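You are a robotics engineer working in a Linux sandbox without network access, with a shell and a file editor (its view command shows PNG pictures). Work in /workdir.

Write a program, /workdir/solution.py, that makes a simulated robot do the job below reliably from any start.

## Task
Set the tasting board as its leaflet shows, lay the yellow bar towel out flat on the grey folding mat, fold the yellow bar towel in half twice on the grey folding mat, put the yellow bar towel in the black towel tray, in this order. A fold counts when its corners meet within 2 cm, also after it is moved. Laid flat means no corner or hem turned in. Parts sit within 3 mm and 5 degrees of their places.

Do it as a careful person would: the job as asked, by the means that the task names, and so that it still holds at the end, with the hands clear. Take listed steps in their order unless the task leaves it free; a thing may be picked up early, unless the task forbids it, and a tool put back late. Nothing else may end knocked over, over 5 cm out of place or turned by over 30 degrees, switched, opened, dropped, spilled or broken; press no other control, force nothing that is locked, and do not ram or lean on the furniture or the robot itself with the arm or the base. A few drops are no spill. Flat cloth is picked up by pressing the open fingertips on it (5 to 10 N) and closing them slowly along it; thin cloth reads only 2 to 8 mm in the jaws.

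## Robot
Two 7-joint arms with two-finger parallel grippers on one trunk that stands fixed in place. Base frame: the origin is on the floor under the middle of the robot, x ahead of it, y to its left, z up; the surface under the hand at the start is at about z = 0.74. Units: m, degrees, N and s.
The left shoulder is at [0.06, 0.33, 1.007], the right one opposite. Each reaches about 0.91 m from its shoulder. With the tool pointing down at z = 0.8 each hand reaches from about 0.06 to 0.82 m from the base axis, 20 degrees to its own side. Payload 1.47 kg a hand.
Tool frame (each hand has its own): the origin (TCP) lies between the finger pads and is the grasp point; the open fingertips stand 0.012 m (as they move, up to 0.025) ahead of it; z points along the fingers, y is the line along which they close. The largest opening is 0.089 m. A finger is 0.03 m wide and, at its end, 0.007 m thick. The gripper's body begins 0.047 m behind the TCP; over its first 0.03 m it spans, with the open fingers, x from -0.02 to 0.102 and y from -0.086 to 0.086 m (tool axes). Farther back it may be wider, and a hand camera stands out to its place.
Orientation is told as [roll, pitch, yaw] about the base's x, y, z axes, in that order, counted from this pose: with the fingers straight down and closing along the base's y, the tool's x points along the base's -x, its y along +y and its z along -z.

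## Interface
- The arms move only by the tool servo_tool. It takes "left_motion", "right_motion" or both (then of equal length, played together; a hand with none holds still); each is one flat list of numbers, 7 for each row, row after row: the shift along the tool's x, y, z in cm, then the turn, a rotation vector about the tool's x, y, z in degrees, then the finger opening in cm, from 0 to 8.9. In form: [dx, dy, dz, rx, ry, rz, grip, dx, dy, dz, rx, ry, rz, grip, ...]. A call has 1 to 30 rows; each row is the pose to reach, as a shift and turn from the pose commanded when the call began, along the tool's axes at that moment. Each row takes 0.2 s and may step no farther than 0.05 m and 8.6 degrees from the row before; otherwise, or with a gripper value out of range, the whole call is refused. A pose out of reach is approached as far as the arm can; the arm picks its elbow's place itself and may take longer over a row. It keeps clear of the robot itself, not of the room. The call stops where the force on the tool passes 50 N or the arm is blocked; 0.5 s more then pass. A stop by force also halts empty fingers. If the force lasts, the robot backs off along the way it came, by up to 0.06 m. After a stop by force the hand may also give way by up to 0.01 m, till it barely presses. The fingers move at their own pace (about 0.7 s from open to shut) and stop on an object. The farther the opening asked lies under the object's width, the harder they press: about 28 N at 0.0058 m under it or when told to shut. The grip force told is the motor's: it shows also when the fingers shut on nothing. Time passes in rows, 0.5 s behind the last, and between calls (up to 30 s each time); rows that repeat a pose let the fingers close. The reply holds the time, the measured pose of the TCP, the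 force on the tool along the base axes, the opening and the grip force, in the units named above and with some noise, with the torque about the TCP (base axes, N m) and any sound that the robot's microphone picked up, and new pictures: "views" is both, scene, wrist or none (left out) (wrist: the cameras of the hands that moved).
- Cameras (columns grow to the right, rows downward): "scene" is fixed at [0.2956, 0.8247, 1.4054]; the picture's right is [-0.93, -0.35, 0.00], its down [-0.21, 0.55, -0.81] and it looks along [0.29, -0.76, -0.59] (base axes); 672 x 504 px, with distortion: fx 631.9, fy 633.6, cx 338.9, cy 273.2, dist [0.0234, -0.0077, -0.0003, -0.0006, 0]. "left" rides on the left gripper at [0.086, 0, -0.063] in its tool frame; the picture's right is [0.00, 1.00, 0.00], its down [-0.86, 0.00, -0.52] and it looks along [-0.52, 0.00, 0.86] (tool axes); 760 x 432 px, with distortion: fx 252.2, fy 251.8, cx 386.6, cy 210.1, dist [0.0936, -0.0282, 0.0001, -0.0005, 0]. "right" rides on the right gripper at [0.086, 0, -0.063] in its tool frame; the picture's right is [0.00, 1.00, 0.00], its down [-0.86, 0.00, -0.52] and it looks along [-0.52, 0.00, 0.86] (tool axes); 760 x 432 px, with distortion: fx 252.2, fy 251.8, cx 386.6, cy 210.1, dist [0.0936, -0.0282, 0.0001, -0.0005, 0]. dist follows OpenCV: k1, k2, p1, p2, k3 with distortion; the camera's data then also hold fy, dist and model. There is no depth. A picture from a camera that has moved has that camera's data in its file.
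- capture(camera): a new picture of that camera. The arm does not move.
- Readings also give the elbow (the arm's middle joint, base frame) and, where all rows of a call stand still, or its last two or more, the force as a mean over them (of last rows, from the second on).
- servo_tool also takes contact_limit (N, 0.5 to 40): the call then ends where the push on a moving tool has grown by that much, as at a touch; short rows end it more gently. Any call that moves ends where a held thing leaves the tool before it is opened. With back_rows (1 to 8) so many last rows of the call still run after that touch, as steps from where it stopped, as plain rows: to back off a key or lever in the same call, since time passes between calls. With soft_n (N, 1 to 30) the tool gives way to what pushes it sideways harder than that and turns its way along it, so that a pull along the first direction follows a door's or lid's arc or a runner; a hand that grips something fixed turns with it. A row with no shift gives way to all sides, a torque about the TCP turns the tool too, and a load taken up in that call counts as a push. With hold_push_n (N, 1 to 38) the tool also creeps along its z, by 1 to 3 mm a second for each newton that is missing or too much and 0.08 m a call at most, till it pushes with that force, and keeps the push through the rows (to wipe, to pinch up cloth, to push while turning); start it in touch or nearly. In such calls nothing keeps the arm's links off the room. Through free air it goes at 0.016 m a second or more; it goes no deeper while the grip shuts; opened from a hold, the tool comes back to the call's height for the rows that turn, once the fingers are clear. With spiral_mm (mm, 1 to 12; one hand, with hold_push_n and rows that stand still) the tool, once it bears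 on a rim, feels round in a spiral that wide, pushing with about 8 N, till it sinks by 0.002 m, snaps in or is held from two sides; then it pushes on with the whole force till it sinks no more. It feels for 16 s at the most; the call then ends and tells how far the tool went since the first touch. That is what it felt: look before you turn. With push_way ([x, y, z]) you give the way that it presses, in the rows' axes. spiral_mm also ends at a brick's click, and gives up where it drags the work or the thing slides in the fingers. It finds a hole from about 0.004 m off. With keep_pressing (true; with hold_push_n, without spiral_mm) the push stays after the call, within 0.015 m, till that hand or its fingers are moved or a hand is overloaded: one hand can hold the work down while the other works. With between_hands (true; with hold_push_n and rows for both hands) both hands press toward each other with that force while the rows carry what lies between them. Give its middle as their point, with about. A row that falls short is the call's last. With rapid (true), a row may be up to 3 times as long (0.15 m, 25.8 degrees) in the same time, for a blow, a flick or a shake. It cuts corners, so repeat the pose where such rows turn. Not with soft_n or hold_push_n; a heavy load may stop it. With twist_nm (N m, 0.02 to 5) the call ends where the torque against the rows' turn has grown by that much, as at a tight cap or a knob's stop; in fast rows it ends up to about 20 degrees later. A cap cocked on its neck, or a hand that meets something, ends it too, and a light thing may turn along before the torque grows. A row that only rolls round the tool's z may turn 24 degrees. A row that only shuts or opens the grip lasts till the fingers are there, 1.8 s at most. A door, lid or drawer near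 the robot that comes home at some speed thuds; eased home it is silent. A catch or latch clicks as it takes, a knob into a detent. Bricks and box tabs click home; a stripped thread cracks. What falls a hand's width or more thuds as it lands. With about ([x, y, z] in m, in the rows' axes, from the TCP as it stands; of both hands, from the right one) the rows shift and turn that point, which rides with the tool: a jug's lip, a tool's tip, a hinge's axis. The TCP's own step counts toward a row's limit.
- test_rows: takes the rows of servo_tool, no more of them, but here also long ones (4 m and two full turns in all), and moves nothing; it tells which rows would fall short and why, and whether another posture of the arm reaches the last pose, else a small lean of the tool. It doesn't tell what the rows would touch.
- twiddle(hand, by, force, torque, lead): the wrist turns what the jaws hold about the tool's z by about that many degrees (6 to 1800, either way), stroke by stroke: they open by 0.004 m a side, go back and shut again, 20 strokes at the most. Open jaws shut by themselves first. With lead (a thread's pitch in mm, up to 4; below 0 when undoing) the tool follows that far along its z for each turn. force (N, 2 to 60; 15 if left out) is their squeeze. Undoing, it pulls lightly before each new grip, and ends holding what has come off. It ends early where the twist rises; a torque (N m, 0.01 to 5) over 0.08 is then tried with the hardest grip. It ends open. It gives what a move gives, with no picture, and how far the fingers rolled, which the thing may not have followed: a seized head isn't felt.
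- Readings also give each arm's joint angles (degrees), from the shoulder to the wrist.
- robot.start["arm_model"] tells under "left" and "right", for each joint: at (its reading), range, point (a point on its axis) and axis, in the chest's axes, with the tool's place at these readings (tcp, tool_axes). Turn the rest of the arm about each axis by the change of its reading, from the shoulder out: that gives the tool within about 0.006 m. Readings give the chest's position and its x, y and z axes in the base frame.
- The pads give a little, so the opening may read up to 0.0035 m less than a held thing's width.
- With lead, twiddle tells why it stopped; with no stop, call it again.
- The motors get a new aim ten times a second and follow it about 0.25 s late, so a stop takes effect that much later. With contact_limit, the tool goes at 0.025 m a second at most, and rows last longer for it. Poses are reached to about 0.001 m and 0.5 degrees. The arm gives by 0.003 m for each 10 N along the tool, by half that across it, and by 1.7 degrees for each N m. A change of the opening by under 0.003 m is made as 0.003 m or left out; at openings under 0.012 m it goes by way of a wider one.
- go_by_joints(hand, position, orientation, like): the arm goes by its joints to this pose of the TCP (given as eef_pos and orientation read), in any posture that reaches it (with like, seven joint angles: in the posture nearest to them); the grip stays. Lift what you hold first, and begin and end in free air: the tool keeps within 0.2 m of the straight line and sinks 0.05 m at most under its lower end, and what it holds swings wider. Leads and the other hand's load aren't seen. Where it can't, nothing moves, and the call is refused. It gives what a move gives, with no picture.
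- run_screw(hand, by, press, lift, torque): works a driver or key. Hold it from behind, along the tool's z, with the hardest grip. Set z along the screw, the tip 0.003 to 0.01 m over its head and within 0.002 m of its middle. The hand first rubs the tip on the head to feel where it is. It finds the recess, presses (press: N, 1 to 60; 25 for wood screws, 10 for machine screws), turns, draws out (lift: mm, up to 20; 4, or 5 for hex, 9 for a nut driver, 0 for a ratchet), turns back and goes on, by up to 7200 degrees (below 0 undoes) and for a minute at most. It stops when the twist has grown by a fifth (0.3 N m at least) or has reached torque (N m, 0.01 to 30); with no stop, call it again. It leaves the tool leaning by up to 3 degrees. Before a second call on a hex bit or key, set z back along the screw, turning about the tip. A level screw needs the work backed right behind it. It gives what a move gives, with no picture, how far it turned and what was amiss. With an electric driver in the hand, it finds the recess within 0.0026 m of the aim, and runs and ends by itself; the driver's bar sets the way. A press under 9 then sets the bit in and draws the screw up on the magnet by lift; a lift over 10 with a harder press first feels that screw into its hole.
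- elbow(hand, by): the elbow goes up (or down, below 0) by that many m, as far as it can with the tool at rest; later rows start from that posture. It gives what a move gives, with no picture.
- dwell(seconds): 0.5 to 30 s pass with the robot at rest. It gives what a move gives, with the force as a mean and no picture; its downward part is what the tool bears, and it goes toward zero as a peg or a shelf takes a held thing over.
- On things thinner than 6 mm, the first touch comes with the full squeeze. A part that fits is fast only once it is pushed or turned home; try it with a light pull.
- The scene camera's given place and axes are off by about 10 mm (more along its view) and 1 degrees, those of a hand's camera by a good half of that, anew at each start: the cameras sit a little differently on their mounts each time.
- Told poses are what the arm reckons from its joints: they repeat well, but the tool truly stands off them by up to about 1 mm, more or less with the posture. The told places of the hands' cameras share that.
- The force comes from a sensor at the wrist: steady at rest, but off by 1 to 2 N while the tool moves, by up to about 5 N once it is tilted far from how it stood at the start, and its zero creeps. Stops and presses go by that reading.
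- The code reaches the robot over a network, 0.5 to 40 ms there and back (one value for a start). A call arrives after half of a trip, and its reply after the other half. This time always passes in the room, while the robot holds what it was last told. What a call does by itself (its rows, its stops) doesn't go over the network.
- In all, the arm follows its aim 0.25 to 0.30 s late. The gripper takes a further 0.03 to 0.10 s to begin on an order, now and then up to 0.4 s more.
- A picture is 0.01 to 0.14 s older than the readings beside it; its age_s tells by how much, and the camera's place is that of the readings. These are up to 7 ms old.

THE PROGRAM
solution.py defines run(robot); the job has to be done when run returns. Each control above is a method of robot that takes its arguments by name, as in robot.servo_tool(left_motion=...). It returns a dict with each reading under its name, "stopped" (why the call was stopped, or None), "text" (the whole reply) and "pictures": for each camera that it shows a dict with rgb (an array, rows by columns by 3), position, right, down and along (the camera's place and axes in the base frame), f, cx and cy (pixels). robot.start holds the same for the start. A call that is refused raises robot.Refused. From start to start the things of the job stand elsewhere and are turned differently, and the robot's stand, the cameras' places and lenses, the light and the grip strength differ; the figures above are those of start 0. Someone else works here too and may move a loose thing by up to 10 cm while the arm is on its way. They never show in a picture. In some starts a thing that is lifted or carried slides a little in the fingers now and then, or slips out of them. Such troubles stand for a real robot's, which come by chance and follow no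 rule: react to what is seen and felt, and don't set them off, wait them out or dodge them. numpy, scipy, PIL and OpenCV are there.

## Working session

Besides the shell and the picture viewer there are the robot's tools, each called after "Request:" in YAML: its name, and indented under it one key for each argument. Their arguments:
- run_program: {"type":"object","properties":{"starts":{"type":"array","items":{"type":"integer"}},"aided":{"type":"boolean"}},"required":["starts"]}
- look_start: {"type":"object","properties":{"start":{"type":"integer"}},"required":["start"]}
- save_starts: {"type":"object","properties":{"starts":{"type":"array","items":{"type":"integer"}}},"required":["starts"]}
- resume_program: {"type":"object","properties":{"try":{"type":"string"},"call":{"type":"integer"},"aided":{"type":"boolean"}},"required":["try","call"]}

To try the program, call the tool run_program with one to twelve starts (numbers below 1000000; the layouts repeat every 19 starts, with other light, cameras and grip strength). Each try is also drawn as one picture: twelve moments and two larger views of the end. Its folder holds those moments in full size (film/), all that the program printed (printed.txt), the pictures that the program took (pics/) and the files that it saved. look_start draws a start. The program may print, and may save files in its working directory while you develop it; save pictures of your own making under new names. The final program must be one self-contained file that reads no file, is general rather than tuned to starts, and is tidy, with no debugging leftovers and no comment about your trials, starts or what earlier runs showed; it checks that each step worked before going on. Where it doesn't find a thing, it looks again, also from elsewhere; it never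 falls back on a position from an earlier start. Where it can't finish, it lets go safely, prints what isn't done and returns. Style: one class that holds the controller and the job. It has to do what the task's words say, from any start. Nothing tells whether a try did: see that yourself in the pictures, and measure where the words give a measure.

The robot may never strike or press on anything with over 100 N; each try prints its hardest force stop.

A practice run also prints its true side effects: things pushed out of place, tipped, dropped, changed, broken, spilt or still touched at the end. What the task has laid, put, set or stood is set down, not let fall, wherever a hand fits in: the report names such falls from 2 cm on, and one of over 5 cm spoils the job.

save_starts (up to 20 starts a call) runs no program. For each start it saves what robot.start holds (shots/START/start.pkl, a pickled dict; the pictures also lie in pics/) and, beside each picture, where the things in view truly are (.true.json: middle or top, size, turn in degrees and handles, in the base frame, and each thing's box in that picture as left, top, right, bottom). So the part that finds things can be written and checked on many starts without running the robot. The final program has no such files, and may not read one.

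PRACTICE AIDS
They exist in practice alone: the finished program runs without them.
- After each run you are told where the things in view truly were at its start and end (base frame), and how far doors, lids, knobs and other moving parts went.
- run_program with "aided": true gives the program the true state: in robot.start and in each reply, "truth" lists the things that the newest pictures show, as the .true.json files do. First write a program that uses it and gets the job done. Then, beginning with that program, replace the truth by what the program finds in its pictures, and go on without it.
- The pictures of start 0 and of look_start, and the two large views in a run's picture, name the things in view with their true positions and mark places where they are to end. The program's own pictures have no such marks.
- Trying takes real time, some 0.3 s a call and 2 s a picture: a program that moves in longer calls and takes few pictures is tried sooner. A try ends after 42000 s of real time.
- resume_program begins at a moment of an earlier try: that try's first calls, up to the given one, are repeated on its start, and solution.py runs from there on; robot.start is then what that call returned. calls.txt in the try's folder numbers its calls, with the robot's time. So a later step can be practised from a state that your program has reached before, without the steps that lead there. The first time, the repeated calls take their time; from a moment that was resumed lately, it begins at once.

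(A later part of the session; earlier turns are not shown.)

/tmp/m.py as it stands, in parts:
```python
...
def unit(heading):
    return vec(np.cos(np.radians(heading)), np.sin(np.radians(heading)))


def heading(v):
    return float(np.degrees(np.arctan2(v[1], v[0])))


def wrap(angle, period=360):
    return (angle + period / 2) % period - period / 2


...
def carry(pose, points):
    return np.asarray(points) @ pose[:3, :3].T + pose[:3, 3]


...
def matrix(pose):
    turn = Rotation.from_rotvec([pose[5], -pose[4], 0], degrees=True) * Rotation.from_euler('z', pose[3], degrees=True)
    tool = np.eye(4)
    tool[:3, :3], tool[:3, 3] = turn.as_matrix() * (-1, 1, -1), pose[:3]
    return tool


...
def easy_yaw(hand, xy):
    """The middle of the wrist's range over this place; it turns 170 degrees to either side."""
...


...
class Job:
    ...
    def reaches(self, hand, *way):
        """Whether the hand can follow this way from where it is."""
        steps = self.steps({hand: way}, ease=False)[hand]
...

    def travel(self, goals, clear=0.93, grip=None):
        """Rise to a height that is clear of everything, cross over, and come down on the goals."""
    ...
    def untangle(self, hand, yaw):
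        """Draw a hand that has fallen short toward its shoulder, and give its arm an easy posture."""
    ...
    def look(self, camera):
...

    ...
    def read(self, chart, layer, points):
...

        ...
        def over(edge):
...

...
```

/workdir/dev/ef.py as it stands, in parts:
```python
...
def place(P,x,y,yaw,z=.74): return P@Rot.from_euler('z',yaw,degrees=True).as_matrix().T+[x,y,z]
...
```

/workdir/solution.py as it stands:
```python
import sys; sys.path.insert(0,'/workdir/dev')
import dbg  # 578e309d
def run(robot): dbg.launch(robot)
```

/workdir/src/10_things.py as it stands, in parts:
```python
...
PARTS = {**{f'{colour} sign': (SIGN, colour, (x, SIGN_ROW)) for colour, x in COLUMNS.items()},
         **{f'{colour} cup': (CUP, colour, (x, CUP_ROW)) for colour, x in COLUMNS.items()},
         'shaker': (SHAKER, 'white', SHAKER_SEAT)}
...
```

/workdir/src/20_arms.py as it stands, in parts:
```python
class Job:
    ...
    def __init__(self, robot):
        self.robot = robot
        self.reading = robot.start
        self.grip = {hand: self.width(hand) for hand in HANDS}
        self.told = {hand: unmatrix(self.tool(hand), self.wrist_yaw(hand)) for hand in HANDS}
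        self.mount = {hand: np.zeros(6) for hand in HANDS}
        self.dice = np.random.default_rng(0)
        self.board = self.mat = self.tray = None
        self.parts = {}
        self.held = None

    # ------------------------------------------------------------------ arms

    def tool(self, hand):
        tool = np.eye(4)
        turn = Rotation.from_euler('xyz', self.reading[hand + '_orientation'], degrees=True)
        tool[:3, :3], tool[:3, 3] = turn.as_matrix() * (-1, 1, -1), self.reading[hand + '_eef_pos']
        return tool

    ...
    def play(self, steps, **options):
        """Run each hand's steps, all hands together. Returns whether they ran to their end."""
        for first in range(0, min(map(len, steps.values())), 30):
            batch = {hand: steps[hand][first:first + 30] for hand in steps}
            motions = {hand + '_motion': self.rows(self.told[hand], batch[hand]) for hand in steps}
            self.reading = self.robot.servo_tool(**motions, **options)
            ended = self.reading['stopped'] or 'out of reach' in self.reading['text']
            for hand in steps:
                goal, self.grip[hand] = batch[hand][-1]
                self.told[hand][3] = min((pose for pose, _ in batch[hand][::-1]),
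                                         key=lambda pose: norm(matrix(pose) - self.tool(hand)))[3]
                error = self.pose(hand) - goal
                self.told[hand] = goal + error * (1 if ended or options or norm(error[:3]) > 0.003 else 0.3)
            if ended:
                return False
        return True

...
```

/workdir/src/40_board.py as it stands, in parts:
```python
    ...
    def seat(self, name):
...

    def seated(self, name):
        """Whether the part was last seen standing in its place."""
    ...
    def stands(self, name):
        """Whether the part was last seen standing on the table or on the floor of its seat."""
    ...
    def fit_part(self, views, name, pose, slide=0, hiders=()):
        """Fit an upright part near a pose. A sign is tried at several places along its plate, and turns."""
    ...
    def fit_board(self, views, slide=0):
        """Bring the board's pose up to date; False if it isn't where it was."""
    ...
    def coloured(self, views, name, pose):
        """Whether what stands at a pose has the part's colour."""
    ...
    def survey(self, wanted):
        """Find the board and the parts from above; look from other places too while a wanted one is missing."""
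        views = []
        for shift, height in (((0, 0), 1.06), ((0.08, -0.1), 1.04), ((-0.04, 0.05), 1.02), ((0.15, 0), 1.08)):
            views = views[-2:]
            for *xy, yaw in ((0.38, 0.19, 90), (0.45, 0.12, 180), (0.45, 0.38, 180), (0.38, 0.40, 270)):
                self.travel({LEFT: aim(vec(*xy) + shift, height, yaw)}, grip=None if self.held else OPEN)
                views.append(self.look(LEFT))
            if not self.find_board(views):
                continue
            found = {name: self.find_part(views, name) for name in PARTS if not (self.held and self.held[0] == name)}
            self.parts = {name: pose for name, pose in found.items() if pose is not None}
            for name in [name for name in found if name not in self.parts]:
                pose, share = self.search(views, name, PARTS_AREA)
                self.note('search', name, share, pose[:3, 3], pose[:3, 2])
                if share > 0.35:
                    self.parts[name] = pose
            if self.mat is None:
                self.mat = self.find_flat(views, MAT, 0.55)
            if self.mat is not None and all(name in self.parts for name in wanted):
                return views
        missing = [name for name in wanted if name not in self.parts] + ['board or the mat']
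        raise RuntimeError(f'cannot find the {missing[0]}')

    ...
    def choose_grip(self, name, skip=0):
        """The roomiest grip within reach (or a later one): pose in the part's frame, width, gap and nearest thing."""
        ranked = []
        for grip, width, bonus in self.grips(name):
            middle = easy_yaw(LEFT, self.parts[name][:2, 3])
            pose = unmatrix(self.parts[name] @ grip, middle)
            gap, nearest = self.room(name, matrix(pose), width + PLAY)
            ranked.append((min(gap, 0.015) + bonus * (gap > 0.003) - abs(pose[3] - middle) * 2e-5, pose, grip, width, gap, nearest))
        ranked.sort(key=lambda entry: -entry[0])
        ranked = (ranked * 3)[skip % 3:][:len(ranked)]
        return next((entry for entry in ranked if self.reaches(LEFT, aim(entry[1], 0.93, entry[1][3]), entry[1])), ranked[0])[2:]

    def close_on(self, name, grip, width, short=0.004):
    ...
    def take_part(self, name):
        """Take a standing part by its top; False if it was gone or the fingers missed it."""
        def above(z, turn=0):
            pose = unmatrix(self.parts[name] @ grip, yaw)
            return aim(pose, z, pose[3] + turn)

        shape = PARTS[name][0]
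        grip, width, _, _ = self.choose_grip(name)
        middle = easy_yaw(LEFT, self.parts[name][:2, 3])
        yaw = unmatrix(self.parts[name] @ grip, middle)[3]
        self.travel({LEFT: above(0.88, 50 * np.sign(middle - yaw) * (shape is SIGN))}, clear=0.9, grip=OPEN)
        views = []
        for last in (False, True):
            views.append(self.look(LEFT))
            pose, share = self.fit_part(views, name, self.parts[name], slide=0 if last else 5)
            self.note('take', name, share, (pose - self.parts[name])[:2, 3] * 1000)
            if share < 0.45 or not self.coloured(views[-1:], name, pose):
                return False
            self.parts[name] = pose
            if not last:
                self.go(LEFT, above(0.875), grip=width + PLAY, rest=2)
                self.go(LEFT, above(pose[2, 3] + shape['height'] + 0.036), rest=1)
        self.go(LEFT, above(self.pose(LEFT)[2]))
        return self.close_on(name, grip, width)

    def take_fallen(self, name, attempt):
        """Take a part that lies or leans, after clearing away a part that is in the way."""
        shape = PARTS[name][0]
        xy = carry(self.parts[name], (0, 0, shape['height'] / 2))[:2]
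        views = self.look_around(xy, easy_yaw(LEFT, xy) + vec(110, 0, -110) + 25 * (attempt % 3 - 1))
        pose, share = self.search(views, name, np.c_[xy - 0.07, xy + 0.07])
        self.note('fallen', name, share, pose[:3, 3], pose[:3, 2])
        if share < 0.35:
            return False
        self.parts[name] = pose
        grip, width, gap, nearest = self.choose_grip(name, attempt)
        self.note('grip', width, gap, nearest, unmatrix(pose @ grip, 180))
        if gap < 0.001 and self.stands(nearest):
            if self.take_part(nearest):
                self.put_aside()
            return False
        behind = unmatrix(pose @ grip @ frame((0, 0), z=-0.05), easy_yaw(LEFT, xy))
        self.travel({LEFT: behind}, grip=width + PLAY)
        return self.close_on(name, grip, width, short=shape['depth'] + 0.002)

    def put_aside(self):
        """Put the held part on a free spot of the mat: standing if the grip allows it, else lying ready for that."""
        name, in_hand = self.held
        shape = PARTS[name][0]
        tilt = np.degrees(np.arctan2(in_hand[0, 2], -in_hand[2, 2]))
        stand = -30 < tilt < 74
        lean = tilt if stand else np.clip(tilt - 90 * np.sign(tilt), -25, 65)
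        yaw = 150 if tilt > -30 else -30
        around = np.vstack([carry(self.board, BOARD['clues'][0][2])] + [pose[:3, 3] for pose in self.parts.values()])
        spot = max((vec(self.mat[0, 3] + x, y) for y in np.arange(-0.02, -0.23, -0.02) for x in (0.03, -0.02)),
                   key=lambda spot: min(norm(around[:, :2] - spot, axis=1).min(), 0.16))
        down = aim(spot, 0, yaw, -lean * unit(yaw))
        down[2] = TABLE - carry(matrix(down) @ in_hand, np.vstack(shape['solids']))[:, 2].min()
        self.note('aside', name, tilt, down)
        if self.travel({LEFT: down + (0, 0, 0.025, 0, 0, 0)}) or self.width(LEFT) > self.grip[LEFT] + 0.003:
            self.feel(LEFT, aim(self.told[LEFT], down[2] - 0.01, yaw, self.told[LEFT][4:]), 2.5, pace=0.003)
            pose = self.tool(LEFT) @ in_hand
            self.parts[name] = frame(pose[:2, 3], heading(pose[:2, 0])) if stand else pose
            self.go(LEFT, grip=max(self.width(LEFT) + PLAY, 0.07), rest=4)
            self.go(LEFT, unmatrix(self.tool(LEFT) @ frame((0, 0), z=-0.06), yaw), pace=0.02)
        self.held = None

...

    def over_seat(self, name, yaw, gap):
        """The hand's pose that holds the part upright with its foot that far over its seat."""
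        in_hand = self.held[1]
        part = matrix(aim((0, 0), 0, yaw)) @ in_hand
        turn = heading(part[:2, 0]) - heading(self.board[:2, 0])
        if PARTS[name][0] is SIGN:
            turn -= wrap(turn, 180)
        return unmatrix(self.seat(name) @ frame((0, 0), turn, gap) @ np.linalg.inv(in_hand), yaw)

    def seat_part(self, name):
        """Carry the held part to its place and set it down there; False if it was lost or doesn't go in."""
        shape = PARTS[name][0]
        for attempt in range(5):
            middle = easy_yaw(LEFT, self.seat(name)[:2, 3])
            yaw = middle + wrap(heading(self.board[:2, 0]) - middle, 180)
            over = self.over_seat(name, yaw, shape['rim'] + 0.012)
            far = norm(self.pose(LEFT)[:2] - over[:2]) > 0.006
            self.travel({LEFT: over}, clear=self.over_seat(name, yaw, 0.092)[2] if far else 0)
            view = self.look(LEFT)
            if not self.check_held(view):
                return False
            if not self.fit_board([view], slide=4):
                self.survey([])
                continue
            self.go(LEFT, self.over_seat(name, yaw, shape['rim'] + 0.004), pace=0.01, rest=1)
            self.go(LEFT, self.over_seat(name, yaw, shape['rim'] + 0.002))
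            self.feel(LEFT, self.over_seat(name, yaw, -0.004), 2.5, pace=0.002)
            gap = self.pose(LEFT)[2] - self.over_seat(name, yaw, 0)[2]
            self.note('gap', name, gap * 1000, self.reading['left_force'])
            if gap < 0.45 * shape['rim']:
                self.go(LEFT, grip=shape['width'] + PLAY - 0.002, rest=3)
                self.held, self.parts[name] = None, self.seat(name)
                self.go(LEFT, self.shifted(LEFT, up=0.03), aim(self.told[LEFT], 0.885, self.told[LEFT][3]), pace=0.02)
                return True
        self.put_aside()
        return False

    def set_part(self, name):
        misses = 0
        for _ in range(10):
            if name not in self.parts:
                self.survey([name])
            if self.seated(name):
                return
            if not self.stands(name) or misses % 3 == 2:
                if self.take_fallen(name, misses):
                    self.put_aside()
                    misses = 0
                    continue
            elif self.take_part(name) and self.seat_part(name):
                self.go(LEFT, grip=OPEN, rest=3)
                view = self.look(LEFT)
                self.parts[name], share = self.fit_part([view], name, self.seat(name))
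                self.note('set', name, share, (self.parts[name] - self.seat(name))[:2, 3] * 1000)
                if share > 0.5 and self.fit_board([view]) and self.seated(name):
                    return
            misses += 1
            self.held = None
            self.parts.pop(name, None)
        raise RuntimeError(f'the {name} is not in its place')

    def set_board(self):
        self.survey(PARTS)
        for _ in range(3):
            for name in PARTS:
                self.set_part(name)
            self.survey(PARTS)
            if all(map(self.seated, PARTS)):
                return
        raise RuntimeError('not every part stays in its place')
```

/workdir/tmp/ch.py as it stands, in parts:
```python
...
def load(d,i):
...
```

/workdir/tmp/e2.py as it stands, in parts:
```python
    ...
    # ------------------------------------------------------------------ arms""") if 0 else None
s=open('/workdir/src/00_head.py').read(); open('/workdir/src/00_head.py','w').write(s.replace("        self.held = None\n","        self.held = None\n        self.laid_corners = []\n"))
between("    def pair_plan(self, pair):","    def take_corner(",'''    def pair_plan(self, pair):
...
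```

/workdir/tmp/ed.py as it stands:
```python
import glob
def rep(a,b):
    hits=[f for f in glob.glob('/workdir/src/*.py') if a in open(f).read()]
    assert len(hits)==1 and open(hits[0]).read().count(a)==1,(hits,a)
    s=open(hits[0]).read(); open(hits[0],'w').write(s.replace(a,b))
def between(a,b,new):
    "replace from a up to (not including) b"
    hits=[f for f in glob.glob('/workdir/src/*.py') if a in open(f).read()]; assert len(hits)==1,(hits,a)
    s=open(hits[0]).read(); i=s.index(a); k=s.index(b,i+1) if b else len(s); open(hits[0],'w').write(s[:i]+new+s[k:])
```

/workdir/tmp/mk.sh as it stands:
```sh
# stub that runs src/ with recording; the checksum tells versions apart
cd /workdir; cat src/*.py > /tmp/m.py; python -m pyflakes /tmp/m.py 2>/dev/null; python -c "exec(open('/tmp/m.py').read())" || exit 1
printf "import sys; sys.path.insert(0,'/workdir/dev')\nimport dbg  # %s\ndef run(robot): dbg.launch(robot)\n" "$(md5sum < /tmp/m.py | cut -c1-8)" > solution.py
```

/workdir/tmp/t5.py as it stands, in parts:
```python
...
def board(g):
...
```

View /workdir/runs/042_start300/film.png

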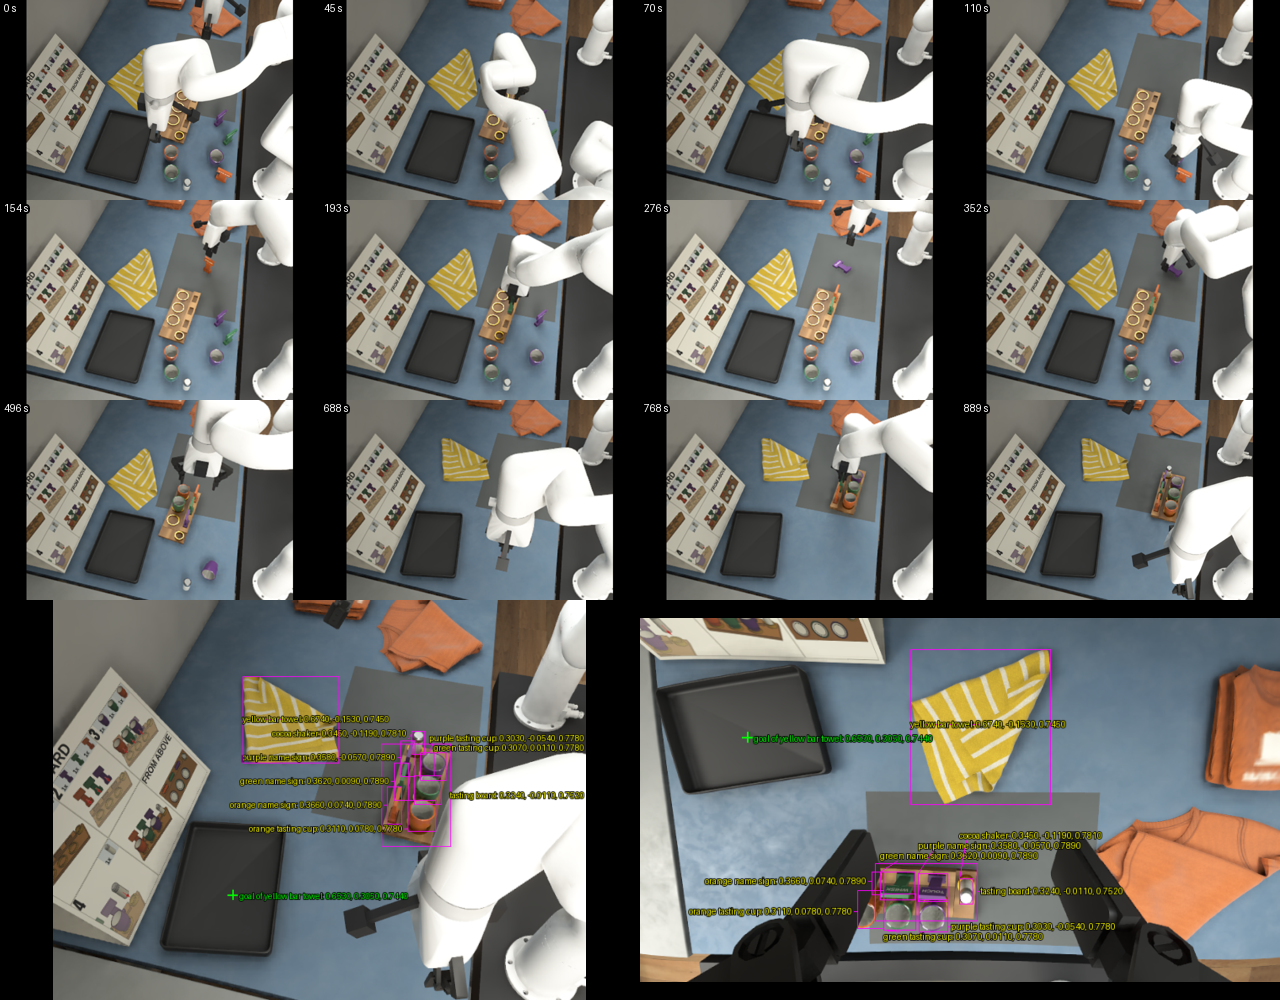

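```bash
cd /workdir; cat tmp/calls.py; sed -i 's/^        self.held = None\n//' src/20_arms.py; python - <<'E'
s=open('/workdir/src/20_arms.py').read().replace("        self.held = None\n","        self.held = None\n        self.laid_corners = []\n",1); open('/workdir/src/20_arms.py','w').write(s)
E
cat > tmp/cl.py <<'E'
"cl.py run t0 t1 [hand]: the calls in a span of time"
import sys,glob,pickle,numpy as np
d,t0,t1=sys.argv[1],float(sys.argv[2]),float(sys.argv[3]); hands=sys.argv[4:] or ['left']; t=0
for f in sorted(glob.glob('/workdir/runs/%s/rec/0*'%d)):
    n,kw,o=pickle.load(open(f,'rb')); t=o.get('time_s',t)
    if t0<=t<=t1:
        s='#%d t%.0f %s'%(int(f.split('/')[-1][:4]),t,n[:7])
        for h in hands:
            if h+'_eef_pos' in o and n!='capture': s+=' %s %s w%.1f f%s'%(str([int(round(x*1000)) for x in o[h+'_eef_pos']]),str([int(x) for x in o[h+'_orientation']]),o[h+'_width']*1000,str([round(x) for x in o[h+'_force']]))
        if n=='servo_tool': s+=' r%d'%(len(kw.get('left_motion') or kw['right_motion'])//7)
        ex=[l for l in o.get('text','').split('\n') if ':' not in l or len(l)>110 or 'sound' in l]
        print(s.replace(', ',','),(o.get('stopped') or '')[:60],str(ex)[:110] if ex and n=='servo_tool' and not o.get('stopped') else '')
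E
python tmp/cl.py 042_start300 44 66; echo; python tmp/cl.py 042_start300 205 222; echo;  python tmp/cl.py 042_start300 484 499; echo; python tmp/cl.py 042_start300 655 676
```

```text
import sys,glob,pickle,numpy as np
# calls.py dir from to [hands]
d,a,b=sys.argv[1],int(sys.argv[2]),int(sys.argv[3]); hs=sys.argv[4] if len(sys.argv)>4 else 'l'
for f in sorted(glob.glob(d+'/rec/*'))[a:b+1]:
    n,kw,o=pickle.load(open(f,'rb')); i=f.split('/')[-1][:4]
    if n in('capture','test_rows'): print(i,n[:4],kw.get('camera','')); continue
    s=''
    for h in('left','right'):
        if h[0] in hs: s+=' %s %s y%.0f w%.4f g%.0f F%s'%(h[0],o[h+'_eef_pos'],o[h+'_orientation'][2],o[h+'_width'],o[h+'_grasp_force'],o[h+'_force'])
    print(i,'t%.1f'%o['time_s'],s.replace(', ',' '),''.join(k[0] for k in kw if 'motion' not in k),(o.get('stopped') or '')[:90],[l[:80] for l in o['text'].split('\n') if 'sound' in l or 'heard' in l] or '')
#20 t50 servo_t [234,349,881] [0,0,-145] w88.7 f[0,0,0] r22  
#21 t50 capture  
#22 t54 servo_t [235,349,875] [0,0,165] w24.8 f[0,0,0] r12  
#23 t55 servo_t [234,349,856] [0,0,165] w24.8 f[0,0,0] r2  
#24 t55 capture  
#25 t56 servo_t [234,349,856] [0,0,164] w24.8 f[0,0,0] r1  
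#26 t58 servo_t [236,350,842] [0,0,164] w24.8 f[0,0,0] r7  ["left hand out of reach, approached as far as the arm can: row 4 (row 4: the arm would meet the robot's body;
#27 t59 servo_t [236,350,842] [0,0,164] w24.8 f[0,0,0] r4  
#28 t63 servo_t [380,190,1061] [0,0,89] w88.7 f[0,0,0] r17  
#29 t63 capture  

#110 t208 servo_t [267,118,876] [0,0,54] w24.8 f[0,0,0] r12  
#111 t209 servo_t [267,118,856] [0,0,53] w24.8 f[0,0,0] r2  
#112 t209 capture  
#113 t210 servo_t [267,118,856] [0,0,53] w24.8 f[0,0,0] r1  
#114 t212 servo_t [267,117,822] [0,0,53] w24.8 f[0,0,0] r7  
#115 t213 servo_t [267,117,822] [0,0,53] w8.1 f[0,0,0] r4  
#116 t216 servo_t [393,162,905] [0,0,82] w0.0 f[0,0,0] r13 stopped in row 9 (left hand): the held thing left the tool;  
#117 t216 capture  
#118 t218 servo_t [380,190,1060] [0,0,89] w88.7 f[0,0,0] r8  
#119 t218 capture  
#120 t222 servo_t [451,120,1060] [0,0,-180] w88.7 f[0,0,0] r17  
#121 t222 capture  

#256 t485 servo_t [264,286,875] [0,0,169] w68.8 f[0,0,0] r3  
#257 t487 servo_t [264,286,828] [0,0,170] w68.8 f[0,0,0] r6  
#258 t487 capture  
#259 t487 servo_t [264,286,828] [0,0,169] w68.8 f[0,0,0] r1  
#260 t489 servo_t [264,286,800] [0,0,170] w68.8 f[0,0,0] r6  
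#261 t491 servo_t [264,286,800] [0,0,170] w51.5 f[0,0,0] r4  
#262 t492 servo_t [274,279,904] [0,0,165] w44.0 f[0,0,0] r21 stopped in row 5 (left hand): the held thing left the tool;  
#263 t492 capture  
#264 t496 servo_t [380,190,1060] [0,0,90] w88.7 f[0,0,0] r15  
#265 t496 capture  

#348 t659 servo_t [380,31,880] [0,0,-147] w88.7 f[0,0,0] r15  
#349 t659 capture  
#350 t662 servo_t [380,31,875] [0,0,-97] w24.8 f[0,0,0] r12  
#351 t663 servo_t [379,30,864] [0,0,-97] w24.8 f[0,0,0] r2  
#352 t663 capture  
#353 t664 servo_t [380,30,864] [0,0,-97] w24.8 f[0,0,0] r1  
#354 t666 servo_t [380,31,831] [0,0,-97] w24.8 f[0,0,0] r7  
#355 t668 servo_t [380,31,831] [0,0,-97] w8.1 f[0,0,0] r4  
#356 t674 servo_t [375,32,852] [0,0,81] w8.1 f[1,0,-4] r29  
#357 t674 capture  
```

```bash
cd /workdir/tmp; grep -n "PARTS_AREA" ../src/10_things.py; cat > e5.py <<'E'
from ed import *
rep("""            far = norm(self.pose(LEFT)[:2] - over[:2]) > 0.006
""","""            far = norm(self.pose(LEFT)[:2] - over[:2]) > 0.006 or abs(self.pose(LEFT)[3] - over[3]) > 5
""")
rep("""        return next((entry for entry in ranked if self.reaches(LEFT, aim(entry[1], 0.93, entry[1][3]), entry[1])), ranked[0])[2:]
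""","""        for last in (False, True):
            for _, pose, *choice in ranked:
                if self.reaches(LEFT, aim(pose, 0.93, pose[3]), pose):
                    return choice
            if not last:
                self.untangle(LEFT, ranked[0][1][3])
        return ranked[0][2:]
""")
between("    def set_part(self, name):","    def set_board(",'''    def confirm(self, name):
        """Whether a close look shows the part standing in its place."""
        self.travel({LEFT: aim(self.seat(name)[:2, 3], 0.885, self.seat_yaw(name))}, clear=0.885, grip=OPEN)
        self.go(LEFT, rest=2)
        view = self.look(LEFT)
        pose, share = self.fit_part([view], name, self.seat(name))
        self.note('set', name, share, (pose - self.seat(name))[:2, 3] * 1000)
        if share > 0.5 and self.fit_board([view]) and self.coloured([view], name, pose):
            self.parts[name] = pose
            return self.seated(name)
        return False

    def set_part(self, name):
        misses = 0
        for _ in range(10):
            if name not in self.parts:
                self.survey([name])
            if self.seated(name) or norm((self.parts[name] - self.seat(name))[:3, 3]) < 0.015 and self.confirm(name):
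                return
            if not self.stands(name) or misses % 3 == 2:
                if self.take_fallen(name, misses):
                    self.put_aside()
                    misses = 0
                    continue
            elif self.take_part(name) and self.seat_part(name) and self.confirm(name):
                return
            misses += 1
            self.held = None
            self.parts.pop(name, None)
        raise RuntimeError(f'the {name} is not in its place')

''')
between("    def set_board(self):",None,'''    def set_board(self):
        """Put every part in its place, and look the board over till that needs no more handling."""
        for _ in range(4):
            self.survey(PARTS)
            if not any([self.set_part(name) for name in PARTS]):
                return
        raise RuntimeError('not every part stays in its place')
''')
rep("""    def set_part(self, name):
        misses = 0
        for _ in range(10):
""","""    def set_part(self, name):
        \"\"\"Bring a part to its place. Returns whether it was not there yet.\"\"\"
        misses = 0
        for turn in range(10):
""")
rep("""and self.confirm(name):
                return
            if not""","""and self.confirm(name):
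                return turn > 0
            if not""")
rep("""self.seat_part(name) and self.confirm(name):
                return
""","""self.seat_part(name) and self.confirm(name):
                return True
""")
rep("""            middle = easy_yaw(LEFT, self.seat(name)[:2, 3])
            yaw = middle + wrap(heading(self.board[:2, 0]) - middle, 180)
""","""            yaw = self.seat_yaw(name)
""")
rep("    def over_seat(self",'''    def seat_yaw(self, name):
        """The hand's yaw at a part's place: its fingers close across the board."""
        middle = easy_yaw(LEFT, self.seat(name)[:2, 3])
        return middle + wrap(heading(self.board[:2, 0]) - middle, 180)

    def over_seat(self''')
between("        spot = max((vec(self.mat[0, 3] + x, y)","        down[2] = TABLE",'''        spots = sorted((vec(x, y) for x in (0.36, 0.42, 0.48) for y in np.arange(-0.06, -0.25, -0.02)),
                       key=lambda spot: norm(spot - SHOULDER[LEFT]))
        spot = max(spots, key=lambda spot: min(norm(around[:, :2] - spot, axis=1).min(), 0.14,
                                               norm(around[:, :2] - spot - 0.15 * unit(150), axis=1).min() + 0.04))
        down = aim(spot, 0, yaw, -lean * unit(yaw))
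        down[:2] += spot - carry(matrix(down) @ in_hand, (0, 0, shape['height']))[:2]
''')
rep("""                if share > 0.35:
                    self.parts[name] = pose""","""                if share > 0.42:
                    self.parts[name] = pose""")
rep("        if share < 0.35:\n","        if share < 0.4:\n")
E
python e5.py; grep -n -B1 -A3 "_AREA" ../src/10_things.py | head -60; grep -n "def set_part" -B2 -A22 ../src/40_board.py
```

```text
20:PARTS_AREA = (0.12, 0.84), (-0.30, 0.64)
36:    'solids': [], 'step': 0.005, 'turns': range(0, 180, 5), 'area': PARTS_AREA, 'cell': 0.0025,
54:    'step': 0.0025, 'turns': range(0, 180, 10), 'area': PARTS_AREA, 'cell': 0.0025,
71:    'lines': [circle(0.0231, 0.052)], 'step': 0.003, 'turns': [0], 'area': PARTS_AREA, 'cell': 0.0025,
81:    'lines': [circle(0.0102, 0.058)], 'step': 0.003, 'turns': [0], 'area': PARTS_AREA, 'cell': 0.0025,
19-HUES = {'orange': (14, 8, 0.38), 'green': (140, 26, 0.25), 'purple': (277, 24, 0.25), 'wood': (38, 16, 0.2)}
20:PARTS_AREA = (0.12, 0.84), (-0.30, 0.64)
21-
22-MAT = {
23-    'solids': [], 'lines': [rectangle(0.17, 0.245, 0)], 'step': 0.01, 'turns': range(-45, 46, 3),
--
35-BOARD = {
36:    'solids': [], 'step': 0.005, 'turns': range(0, 180, 5), 'area': PARTS_AREA, 'cell': 0.0025,
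37-    'lines': [line for x in COLUMNS.values() for line in (
38-        circle(0.022, 0.019, x, CUP_ROW), circle(0.0256, 0.019, x, CUP_ROW),
39-        rectangle(0.0187, 0.0089, 0.019, x, SIGN_ROW))]
--
53-    'lines': [rectangle(0.0248, 0.0039, 0.08), rectangle(0.0178, 0.0079, 0.016)],
54:    'step': 0.0025, 'turns': range(0, 180, 10), 'area': PARTS_AREA, 'cell': 0.0025,
55-    'height': 0.08, 'width': 0.008, 'hold': 0.057, 'floor': 0.009, 'rim': 0.01,
56-    'waists': [(0.067, 0.0496), (0.035, 0.0236), (0.008, 0.0356)], 'depth': 0.007,
57-    'clues': [spots('own', 0.35, grid(np.arange(-0.02, 0.021, 0.005), [0], 0.076)),
--
70-    'solids': [lathe((0.0197, 0), (0.0222, 0.012), (0.024, 0.03), (0.026, 0.052))],
71:    'lines': [circle(0.0231, 0.052)], 'step': 0.003, 'turns': [0], 'area': PARTS_AREA, 'cell': 0.0025,
72-    'height': 0.052, 'width': 0.052, 'hold': 0.037, 'floor': 0.012, 'rim': 0.007,
73-    'waists': [(0.032, 0.05), (0.015, 0.047)], 'depth': 0.016,
74-    'clues': [spots('own', 0.7, circle(0.0245, 0.052)), spots('own', 0.3, circle(0.021, 0.025)),
--
80-    'solids': [lathe((0.0127, 0), (0.0132, 0.054), (0.0102, 0.058))],
81:    'lines': [circle(0.0102, 0.058)], 'step': 0.003, 'turns': [0], 'area': PARTS_AREA, 'cell': 0.0025,
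82-    'height': 0.058, 'width': 0.026, 'hold': 0.034, 'floor': 0.012, 'rim': 0.012,
83-    'waists': [(0.034, 0.026), (0.015, 0.026)], 'depth': 0.012,
84-    'clues': [spots('white', 0.3, circle(0.005, 0.058)), spots('white', 0.3, circle(0.005, 0.02)),
--
99-LENGTH, BREADTH, PITCH = 0.41, 0.27, 0.0394
100:TOWEL_AREA, CELL = ((0.1, 1.0), (-0.7, 0.6)), 0.002
101-# What lies around a corner of the towel: a map, its mean that counts as wrong and as right, and the lines
102-# whose greatest mean counts: from, to, and how far across the stripes, all from the end of the outermost stripe.
103-CORNER = [('stripe', 0.4, 0.9, 0.004, 0.03, [0]),
317-        return False
318-
319:    def set_part(self, name):
320-        """Bring a part to its place. Returns whether it was not there yet."""
321-        misses = 0
322-        for turn in range(10):
323-            if name not in self.parts:
324-                self.survey([name])
325-            if self.seated(name) or norm((self.parts[name] - self.seat(name))[:3, 3]) < 0.015 and self.confirm(name):
326-                return turn > 0
327-            if not self.stands(name) or misses % 3 == 2:
328-                if self.take_fallen(name, misses):
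329-                    self.put_aside()
330-                    misses = 0
331-                    continue
332-            elif self.take_part(name) and self.seat_part(name) and self.confirm(name):
333-                return True
334-            misses += 1
335-            self.held = None
336-            self.parts.pop(name, None)
337-        raise RuntimeError(f'the {name} is not in its place')
338-
339-    def set_board(self):
340-        """Put every part in its place, and look the board over till that needs no more handling."""
341-        for _ in range(4):
```

```bash
cd /workdir; sh tmp/mk.sh; grep -n "laid_corners" src/*.py | cut -c1-100
```

```text
src/20_arms.py:14:        self.laid_corners = []
src/50_cloth.py:116:                known = any(norm(peak['tip'] - tip) < 0.045 for tip in self.laid
src/60_towel.py:236:        self.laid_corners = [corner + shift for corner in self.laid_corners]
src/60_towel.py:286:        self.laid_corners = [self.told[hand][:2] for hand in HANDS if plan['pair
```

Request:
run_program:
  starts: [304,308,310,313,309,314]
  aided: true

```text
start 304: the program ran to its end; ended at 684 s after 385 calls; force stops 0; side effects: none; picture: runs/043_start304/film.png
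truly, at the start (base frame, m): tasting board middle [0.52, 0.165, 0.752], turned -94.0 degrees; orange tasting cup middle [0.397, 0.114, 0.766], turned 87.0 degrees; orange name sign middle [0.336, 0.132, 0.78], turned -95.0 degrees; green tasting cup middle [0.402, 0.278, 0.766], turned 32.0 degrees; green name sign middle [0.297, 0.345, 0.78], turned 101.0 degrees; purple tasting cup middle [0.405, 0.195, 0.766], turned 90.0 degrees; purple name sign middle [0.54, 0.342, 0.78], turned 102.0 degrees; cocoa shaker middle [0.329, 0.018, 0.769], turned 163.0 degrees; yellow bar towel middle [0.714, -0.174, 0.745], its own corners [[0.669, 0.013, 0.741], [0.736, -0.127, 0.743], [0.731, -0.258, 0.744], [0.666, -0.054, 0.742]], 44% lying open; grey folding mat top [0.47, -0.25, 0.74], turned 90.0 degrees; black towel tray inside top [0.72, 0.205, 0.744], turned 90.0 degrees; black towel tray middle [0.72, 0.205, 0.752], turned -90.0 degrees
truly, at the end (base frame, m): tasting board middle [0.52, 0.164, 0.752], turned -94.0 degrees; orange tasting cup middle [0.509, 0.254, 0.778], turned 42.0 degrees; orange name sign middle [0.563, 0.25, 0.789], turned -94.0 degrees; green tasting cup middle [0.504, 0.188, 0.778], turned -22.0 degrees; green name sign middle [0.558, 0.184, 0.789], turned 85.0 degrees; purple tasting cup middle [0.498, 0.123, 0.778], turned 16.0 degrees; purple name sign middle [0.553, 0.118, 0.789], turned 86.0 degrees; cocoa shaker middle [0.539, 0.057, 0.781], turned 119.0 degrees; yellow bar towel middle [0.471, -0.263, 0.741], its own corners [[0.342, -0.051, 0.753], [0.593, -0.073, 0.741], [0.603, -0.469, 0.741], [0.331, -0.452, 0.744]], 100% lying open; grey folding mat top [0.47, -0.25, 0.74], turned 90.0 degrees; black towel tray inside top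 [0.72, 0.205, 0.744], turned 90.0 degrees; orange t-shirt middle [0.46, -0.655, 0.749], its own corners (two of the hem, then the upper outer ends) [[0.488, -0.639, 0.748], [0.566, -0.561, 0.755], [0.54, -0.879, 0.741], [0.561, -0.588, 0.748]], the middle of its top edge [0.584, -0.624, 0.742], 46% lying open
Not done: the towel does not lie flat

start 308: the program ran to its end; ended at 669 s after 386 calls; force stops 0; side effects: none; picture: runs/043_start308/film.png
truly, at the start (base frame, m): tasting board middle [0.545, 0.254, 0.752], turned -91.0 degrees; orange tasting cup middle [0.428, 0.137, 0.766], turned 104.0 degrees; orange name sign middle [0.338, 0.277, 0.78], turned -70.0 degrees; green tasting cup middle [0.415, 0.376, 0.766], turned -69.0 degrees; green name sign middle [0.43, 0.064, 0.78], turned -18.0 degrees; purple tasting cup middle [0.448, 0.215, 0.766], turned 86.0 degrees; purple name sign middle [0.389, 0.292, 0.78], turned 67.0 degrees; cocoa shaker middle [0.351, 0.099, 0.769], turned -8.0 degrees; yellow bar towel middle [0.739, -0.107, 0.744], its own corners [[0.697, 0.081, 0.741], [0.76, -0.061, 0.743], [0.753, -0.193, 0.744], [0.694, 0.014, 0.742]], 44% lying open; grey folding mat top [0.47, -0.2, 0.74], turned 90.0 degrees; black towel tray inside top [0.72, 0.255, 0.744], turned 90.0 degrees; black towel tray middle [0.72, 0.255, 0.752], turned -90.0 degrees
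truly, at the end (base frame, m): tasting board middle [0.545, 0.254, 0.752], turned -91.0 degrees; orange tasting cup middle [0.528, 0.342, 0.778], turned -106.0 degrees; orange name sign middle [0.583, 0.342, 0.789], turned 90.0 degrees; green tasting cup middle [0.527, 0.276, 0.778], turned -169.0 degrees; green name sign middle [0.582, 0.276, 0.789], turned -90.0 degrees; purple tasting cup middle [0.527, 0.211, 0.778], turned 19.0 degrees; purple name sign middle [0.581, 0.21, 0.789], turned -90.0 degrees; cocoa shaker middle [0.572, 0.148, 0.781], turned -58.0 degrees; yellow bar towel middle [0.405, -0.211, 0.749], its own corners [[0.527, -0.142, 0.741], [0.354, 0.011, 0.741], [0.469, -0.291, 0.741], [0.357, -0.427, 0.743]], 41% lying open; grey folding mat top [0.47, -0.2, 0.74], turned 90.0 degrees; black towel tray inside top [0.72, 0.255, 0.744], turned 90.0 degrees; orange t-shirt middle [0.46, -0.605, 0.749], its own corners (two of the hem, then the upper outer ends) [[0.488, -0.59, 0.748], [0.566, -0.511, 0.755], [0.54, -0.83, 0.741], [0.561, -0.538, 0.748]], the middle of its top edge [0.584, -0.575, 0.742], 46% lying open; black towel tray middle [0.72, 0.255, 0.752], turned -90.0 degrees
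Not done: the towel does not lie flat

start 310: the program ran to its end; ended at 680 s after 413 calls; force stops 0; side effects: none; picture: runs/043_start310/film.png
truly, at the start (base frame, m): tasting board middle [0.515, 0.138, 0.752], turned -86.0 degrees; orange tasting cup middle [0.405, 0.16, 0.766], turned 90.0 degrees; orange name sign middle [0.317, 0.201, 0.78], turned 88.0 degrees; green tasting cup middle [0.399, 0.271, 0.766], turned 36.0 degrees; green name sign middle [0.315, 0.119, 0.78], turned -28.0 degrees; purple tasting cup middle [0.337, 0.366, 0.766], turned 32.0 degrees; purple name sign middle [0.382, 0.072, 0.78], turned 135.0 degrees; cocoa shaker middle [0.328, 0.055, 0.769], turned 174.0 degrees; yellow bar towel middle [0.711, -0.095, 0.744], its own corners [[0.67, 0.093, 0.741], [0.736, -0.049, 0.743], [0.727, -0.177, 0.743], [0.666, 0.026, 0.742]], 44% lying open; grey folding mat top [0.47, -0.2, 0.74], turned 90.0 degrees; black towel tray inside top [0.72, 0.255, 0.744], turned 90.0 degrees; black towel tray middle [0.72, 0.255, 0.752], turned -90.0 degrees
truly, at the end (base frame, m): tasting board middle [0.515, 0.138, 0.752], turned -86.0 degrees; orange tasting cup middle [0.491, 0.226, 0.778], turned 34.0 degrees; orange name sign middle [0.545, 0.23, 0.789], turned 94.0 degrees; green tasting cup middle [0.495, 0.16, 0.778], turned -41.0 degrees; green name sign middle [0.55, 0.164, 0.789], turned -86.0 degrees; purple tasting cup middle [0.501, 0.094, 0.778], turned -64.0 degrees; purple name sign middle [0.555, 0.097, 0.789], turned 94.0 degrees; cocoa shaker middle [0.55, 0.035, 0.781], turned 138.0 degrees; yellow bar towel middle [0.416, -0.241, 0.744], its own corners [[0.366, -0.49, 0.742], [0.53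, -0.352, 0.754], [0.346, -0.002, 0.745], [0.557, -0.143, 0.741]], 60% lying open; grey folding mat top [0.47, -0.2, 0.74], turned 90.0 degrees; black towel tray inside top [0.72, 0.255, 0.744], turned 90.0 degrees; orange t-shirt middle [0.46, -0.605, 0.749], its own corners (two of the hem, then the upper outer ends) [[0.488, -0.589, 0.748], [0.566, -0.511, 0.755], [0.54, -0.829, 0.741], [0.561, -0.538, 0.748]], the middle of its top edge [0.584, -0.574, 0.742], 46% lying open
Not done: the towel does not lie flat

start 313: the program ran to its end; ended at 696 s after 384 calls; force stops 0; side effects: none; picture: runs/043_start313/film.png
truly, at the start (base frame, m): tasting board middle [0.518, 0.248, 0.752], turned -92.0 degrees; orange tasting cup middle [0.353, 0.201, 0.766], turned -138.0 degrees; orange name sign middle [0.346, 0.299, 0.78], turned -169.0 degrees; green tasting cup middle [0.313, 0.466, 0.766], turned -25.0 degrees; green name sign middle [0.413, 0.378, 0.78], turned 6.0 degrees; purple tasting cup middle [0.333, 0.362, 0.766], turned 90.0 degrees; purple name sign middle [0.432, 0.468, 0.78], turned -89.0 degrees; cocoa shaker middle [0.423, 0.198, 0.769], turned 157.0 degrees; yellow bar towel middle [0.701, -0.027, 0.744], its own corners [[0.671, 0.163, 0.741], [0.722, 0.019, 0.743], [0.711, -0.111, 0.744], [0.661, 0.096, 0.742]], 44% lying open; grey folding mat top [0.47, -0.1, 0.74], turned 90.0 degrees; black towel tray inside top [0.72, 0.355, 0.744], turned 90.0 degrees; black towel tray middle [0.72, 0.355, 0.752], turned -90.0 degrees; short post middle [0.575, 0.825, 0.779], turned 90.0 degrees; valve rod middle [0.65, 0.8, 0.781], turned -90.0 degrees
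truly, at the end (base frame, m): tasting board middle [0.518, 0.248, 0.752], turned -92.0 degrees; orange tasting cup middle [0.503, 0.337, 0.778], turned -30.0 degrees; orange name sign middle [0.557, 0.335, 0.789], turned -92.0 degrees; green tasting cup middle [0.5, 0.272, 0.778], turned -146.0 degrees; green name sign middle [0.555, 0.269, 0.789], turned -92.0 degrees; purple tasting cup middle [0.498, 0.206, 0.778], turned -12.0 degrees; purple name sign middle [0.553, 0.204, 0.789], turned -92.0 degrees; cocoa shaker middle [0.543, 0.142, 0.781], turned 85.0 degrees; yellow bar towel middle [0.359, -0.1, 0.755], its own corners [[0.465, -0.042, 0.741], [0.385, -0.068, 0.764], [0.307, -0.286, 0.758], [0.462, -0.155, 0.741]], 25% lying open; grey folding mat top [0.47, -0.1, 0.74], turned 90.0 degrees; black towel tray inside top [0.72, 0.355, 0.744], turned 90.0 degrees; orange t-shirt middle [0.46, -0.505, 0.749], its own corners (two of the hem, then the upper outer ends) [[0.488, -0.49, 0.748], [0.566, -0.411, 0.755], [0.54, -0.73, 0.741], [0.561, -0.438, 0.748]], the middle of its top edge [0.584, -0.475, 0.742], 46% lying open
Not done: the towel does not lie flat

start 309: the program ran to its end; ended at 547 s after 265 calls; force stops 0; side effects: none; picture: runs/043_start309/film.png
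truly, at the start (base frame, m): tasting board middle [0.421, 0.146, 0.752], turned -84.0 degrees; orange tasting cup middle [0.258, 0.206, 0.766], turned 91.0 degrees; orange name sign middle [0.282, 0.427, 0.78], turned -8.0 degrees; green tasting cup middle [0.234, 0.364, 0.766], turned -144.0 degrees; green name sign middle [0.314, 0.289, 0.78], turned 112.0 degrees; purple tasting cup middle [0.261, 0.136, 0.766], turned 3.0 degrees; purple name sign middle [0.318, 0.133, 0.78], turned -104.0 degrees; cocoa shaker middle [0.342, 0.428, 0.769], turned -96.0 degrees; yellow bar towel middle [0.634, -0.071, 0.744], its own corners [[0.592, 0.116, 0.741], [0.657, -0.024, 0.743], [0.652, -0.153, 0.743], [0.588, 0.05, 0.742]], 44% lying open; grey folding mat top [0.37, -0.15, 0.74], turned 90.0 degrees; black towel tray inside top [0.62, 0.305, 0.744], turned 90.0 degrees; black towel tray middle [0.62, 0.305, 0.752], turned -90.0 degrees
truly, at the end (base frame, m): tasting board middle [0.421, 0.146, 0.752], turned -84.0 degrees; orange tasting cup middle [0.394, 0.232, 0.778], turned 57.0 degrees; orange name sign middle [0.449, 0.238, 0.789], turned -84.0 degrees; green tasting cup middle [0.4, 0.166, 0.778], turned 121.0 degrees; green name sign middle [0.455, 0.172, 0.789], turned 96.0 degrees; purple tasting cup middle [0.339, -0.104, 0.766], turned 57.0 degrees; purple name sign middle [0.461, 0.106, 0.789], turned -84.0 degrees; cocoa shaker middle [0.342, 0.428, 0.769], turned -96.0 degrees; yellow bar towel middle [0.634, -0.071, 0.744], its own corners [[0.592, 0.116, 0.741], [0.657, -0.024, 0.743], [0.652, -0.153, 0.743], [0.588, 0.05, 0.742]], 44% lying open; grey folding mat top [0.37, -0.15, 0.74], turned 90.0 degrees; black towel tray inside top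 [0.62, 0.305, 0.744], turned 90.0 degrees; orange t-shirt middle [0.36, -0.555, 0.749], its own corners (two of the hem, then the upper outer ends) [[0.388, -0.539, 0.748], [0.466, -0.461, 0.755], [0.44, -0.779, 0.741], [0.461, -0.488, 0.748]], the middle of its top edge [0.484, -0.524, 0.742], 46% lying open
Not done: the purple cup is not in its place

start 314: the program ran to its end; ended at 626 s after 292 calls; force stops 0; side effects: none; picture: runs/043_start314/film.png
truly, at the start (base frame, m): tasting board middle [0.486, 0.294, 0.752], turned -89.0 degrees; orange tasting cup middle [0.341, 0.262, 0.766], turned 4.0 degrees; orange name sign middle [0.287, 0.499, 0.78], turned -151.0 degrees; green tasting cup middle [0.387, 0.455, 0.766], turned 87.0 degrees; green name sign middle [0.279, 0.342, 0.78], turned -30.0 degrees; purple tasting cup middle [0.381, 0.349, 0.766], turned 175.0 degrees; purple name sign middle [0.312, 0.405, 0.78], turned -96.0 degrees; cocoa shaker middle [0.355, 0.18, 0.769], turned -150.0 degrees; yellow bar towel middle [0.679, -0.006, 0.745], its own corners [[0.632, 0.18, 0.741], [0.7, 0.043, 0.743], [0.699, -0.085, 0.743], [0.629, 0.113, 0.742]], 43% lying open; grey folding mat top [0.42, -0.1, 0.74], turned 90.0 degrees; black towel tray inside top [0.67, 0.355, 0.744], turned 90.0 degrees; black towel tray middle [0.67, 0.355, 0.752], turned -90.0 degrees
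truly, at the end (base frame, m): tasting board middle [0.486, 0.294, 0.752], turned -89.0 degrees; orange tasting cup middle [0.466, 0.382, 0.778], turned 105.0 degrees; orange name sign middle [0.521, 0.383, 0.789], turned -89.0 degrees; green tasting cup middle [0.34, -0.039, 0.766], turned -118.0 degrees; green name sign middle [0.522, 0.317, 0.789], turned -89.0 degrees; purple tasting cup middle [0.379, 0.346, 0.766], turned 177.0 degrees; purple name sign middle [0.523, 0.25, 0.789], turned 91.0 degrees; cocoa shaker middle [0.355, 0.18, 0.769], turned -150.0 degrees; yellow bar towel middle [0.679, -0.006, 0.745], its own corners [[0.632, 0.18, 0.741], [0.7, 0.043, 0.743], [0.699, -0.085, 0.743], [0.629, 0.113, 0.742]], 43% lying open; grey folding mat top [0.42, -0.1, 0.74], turned 90.0 degrees; black towel tray inside top [0.67, 0.355, 0.744], turned 90.0 degrees; orange t-shirt middle [0.41, -0.505, 0.749], its own corners (two of the hem, then the upper outer ends) [[0.438, -0.489, 0.748], [0.516, -0.411, 0.755], [0.49, -0.729, 0.741], [0.511, -0.438, 0.748]], the middle of its top edge [0.534, -0.474, 0.742], 46% lying open
Not done: the green cup is not in its place
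```

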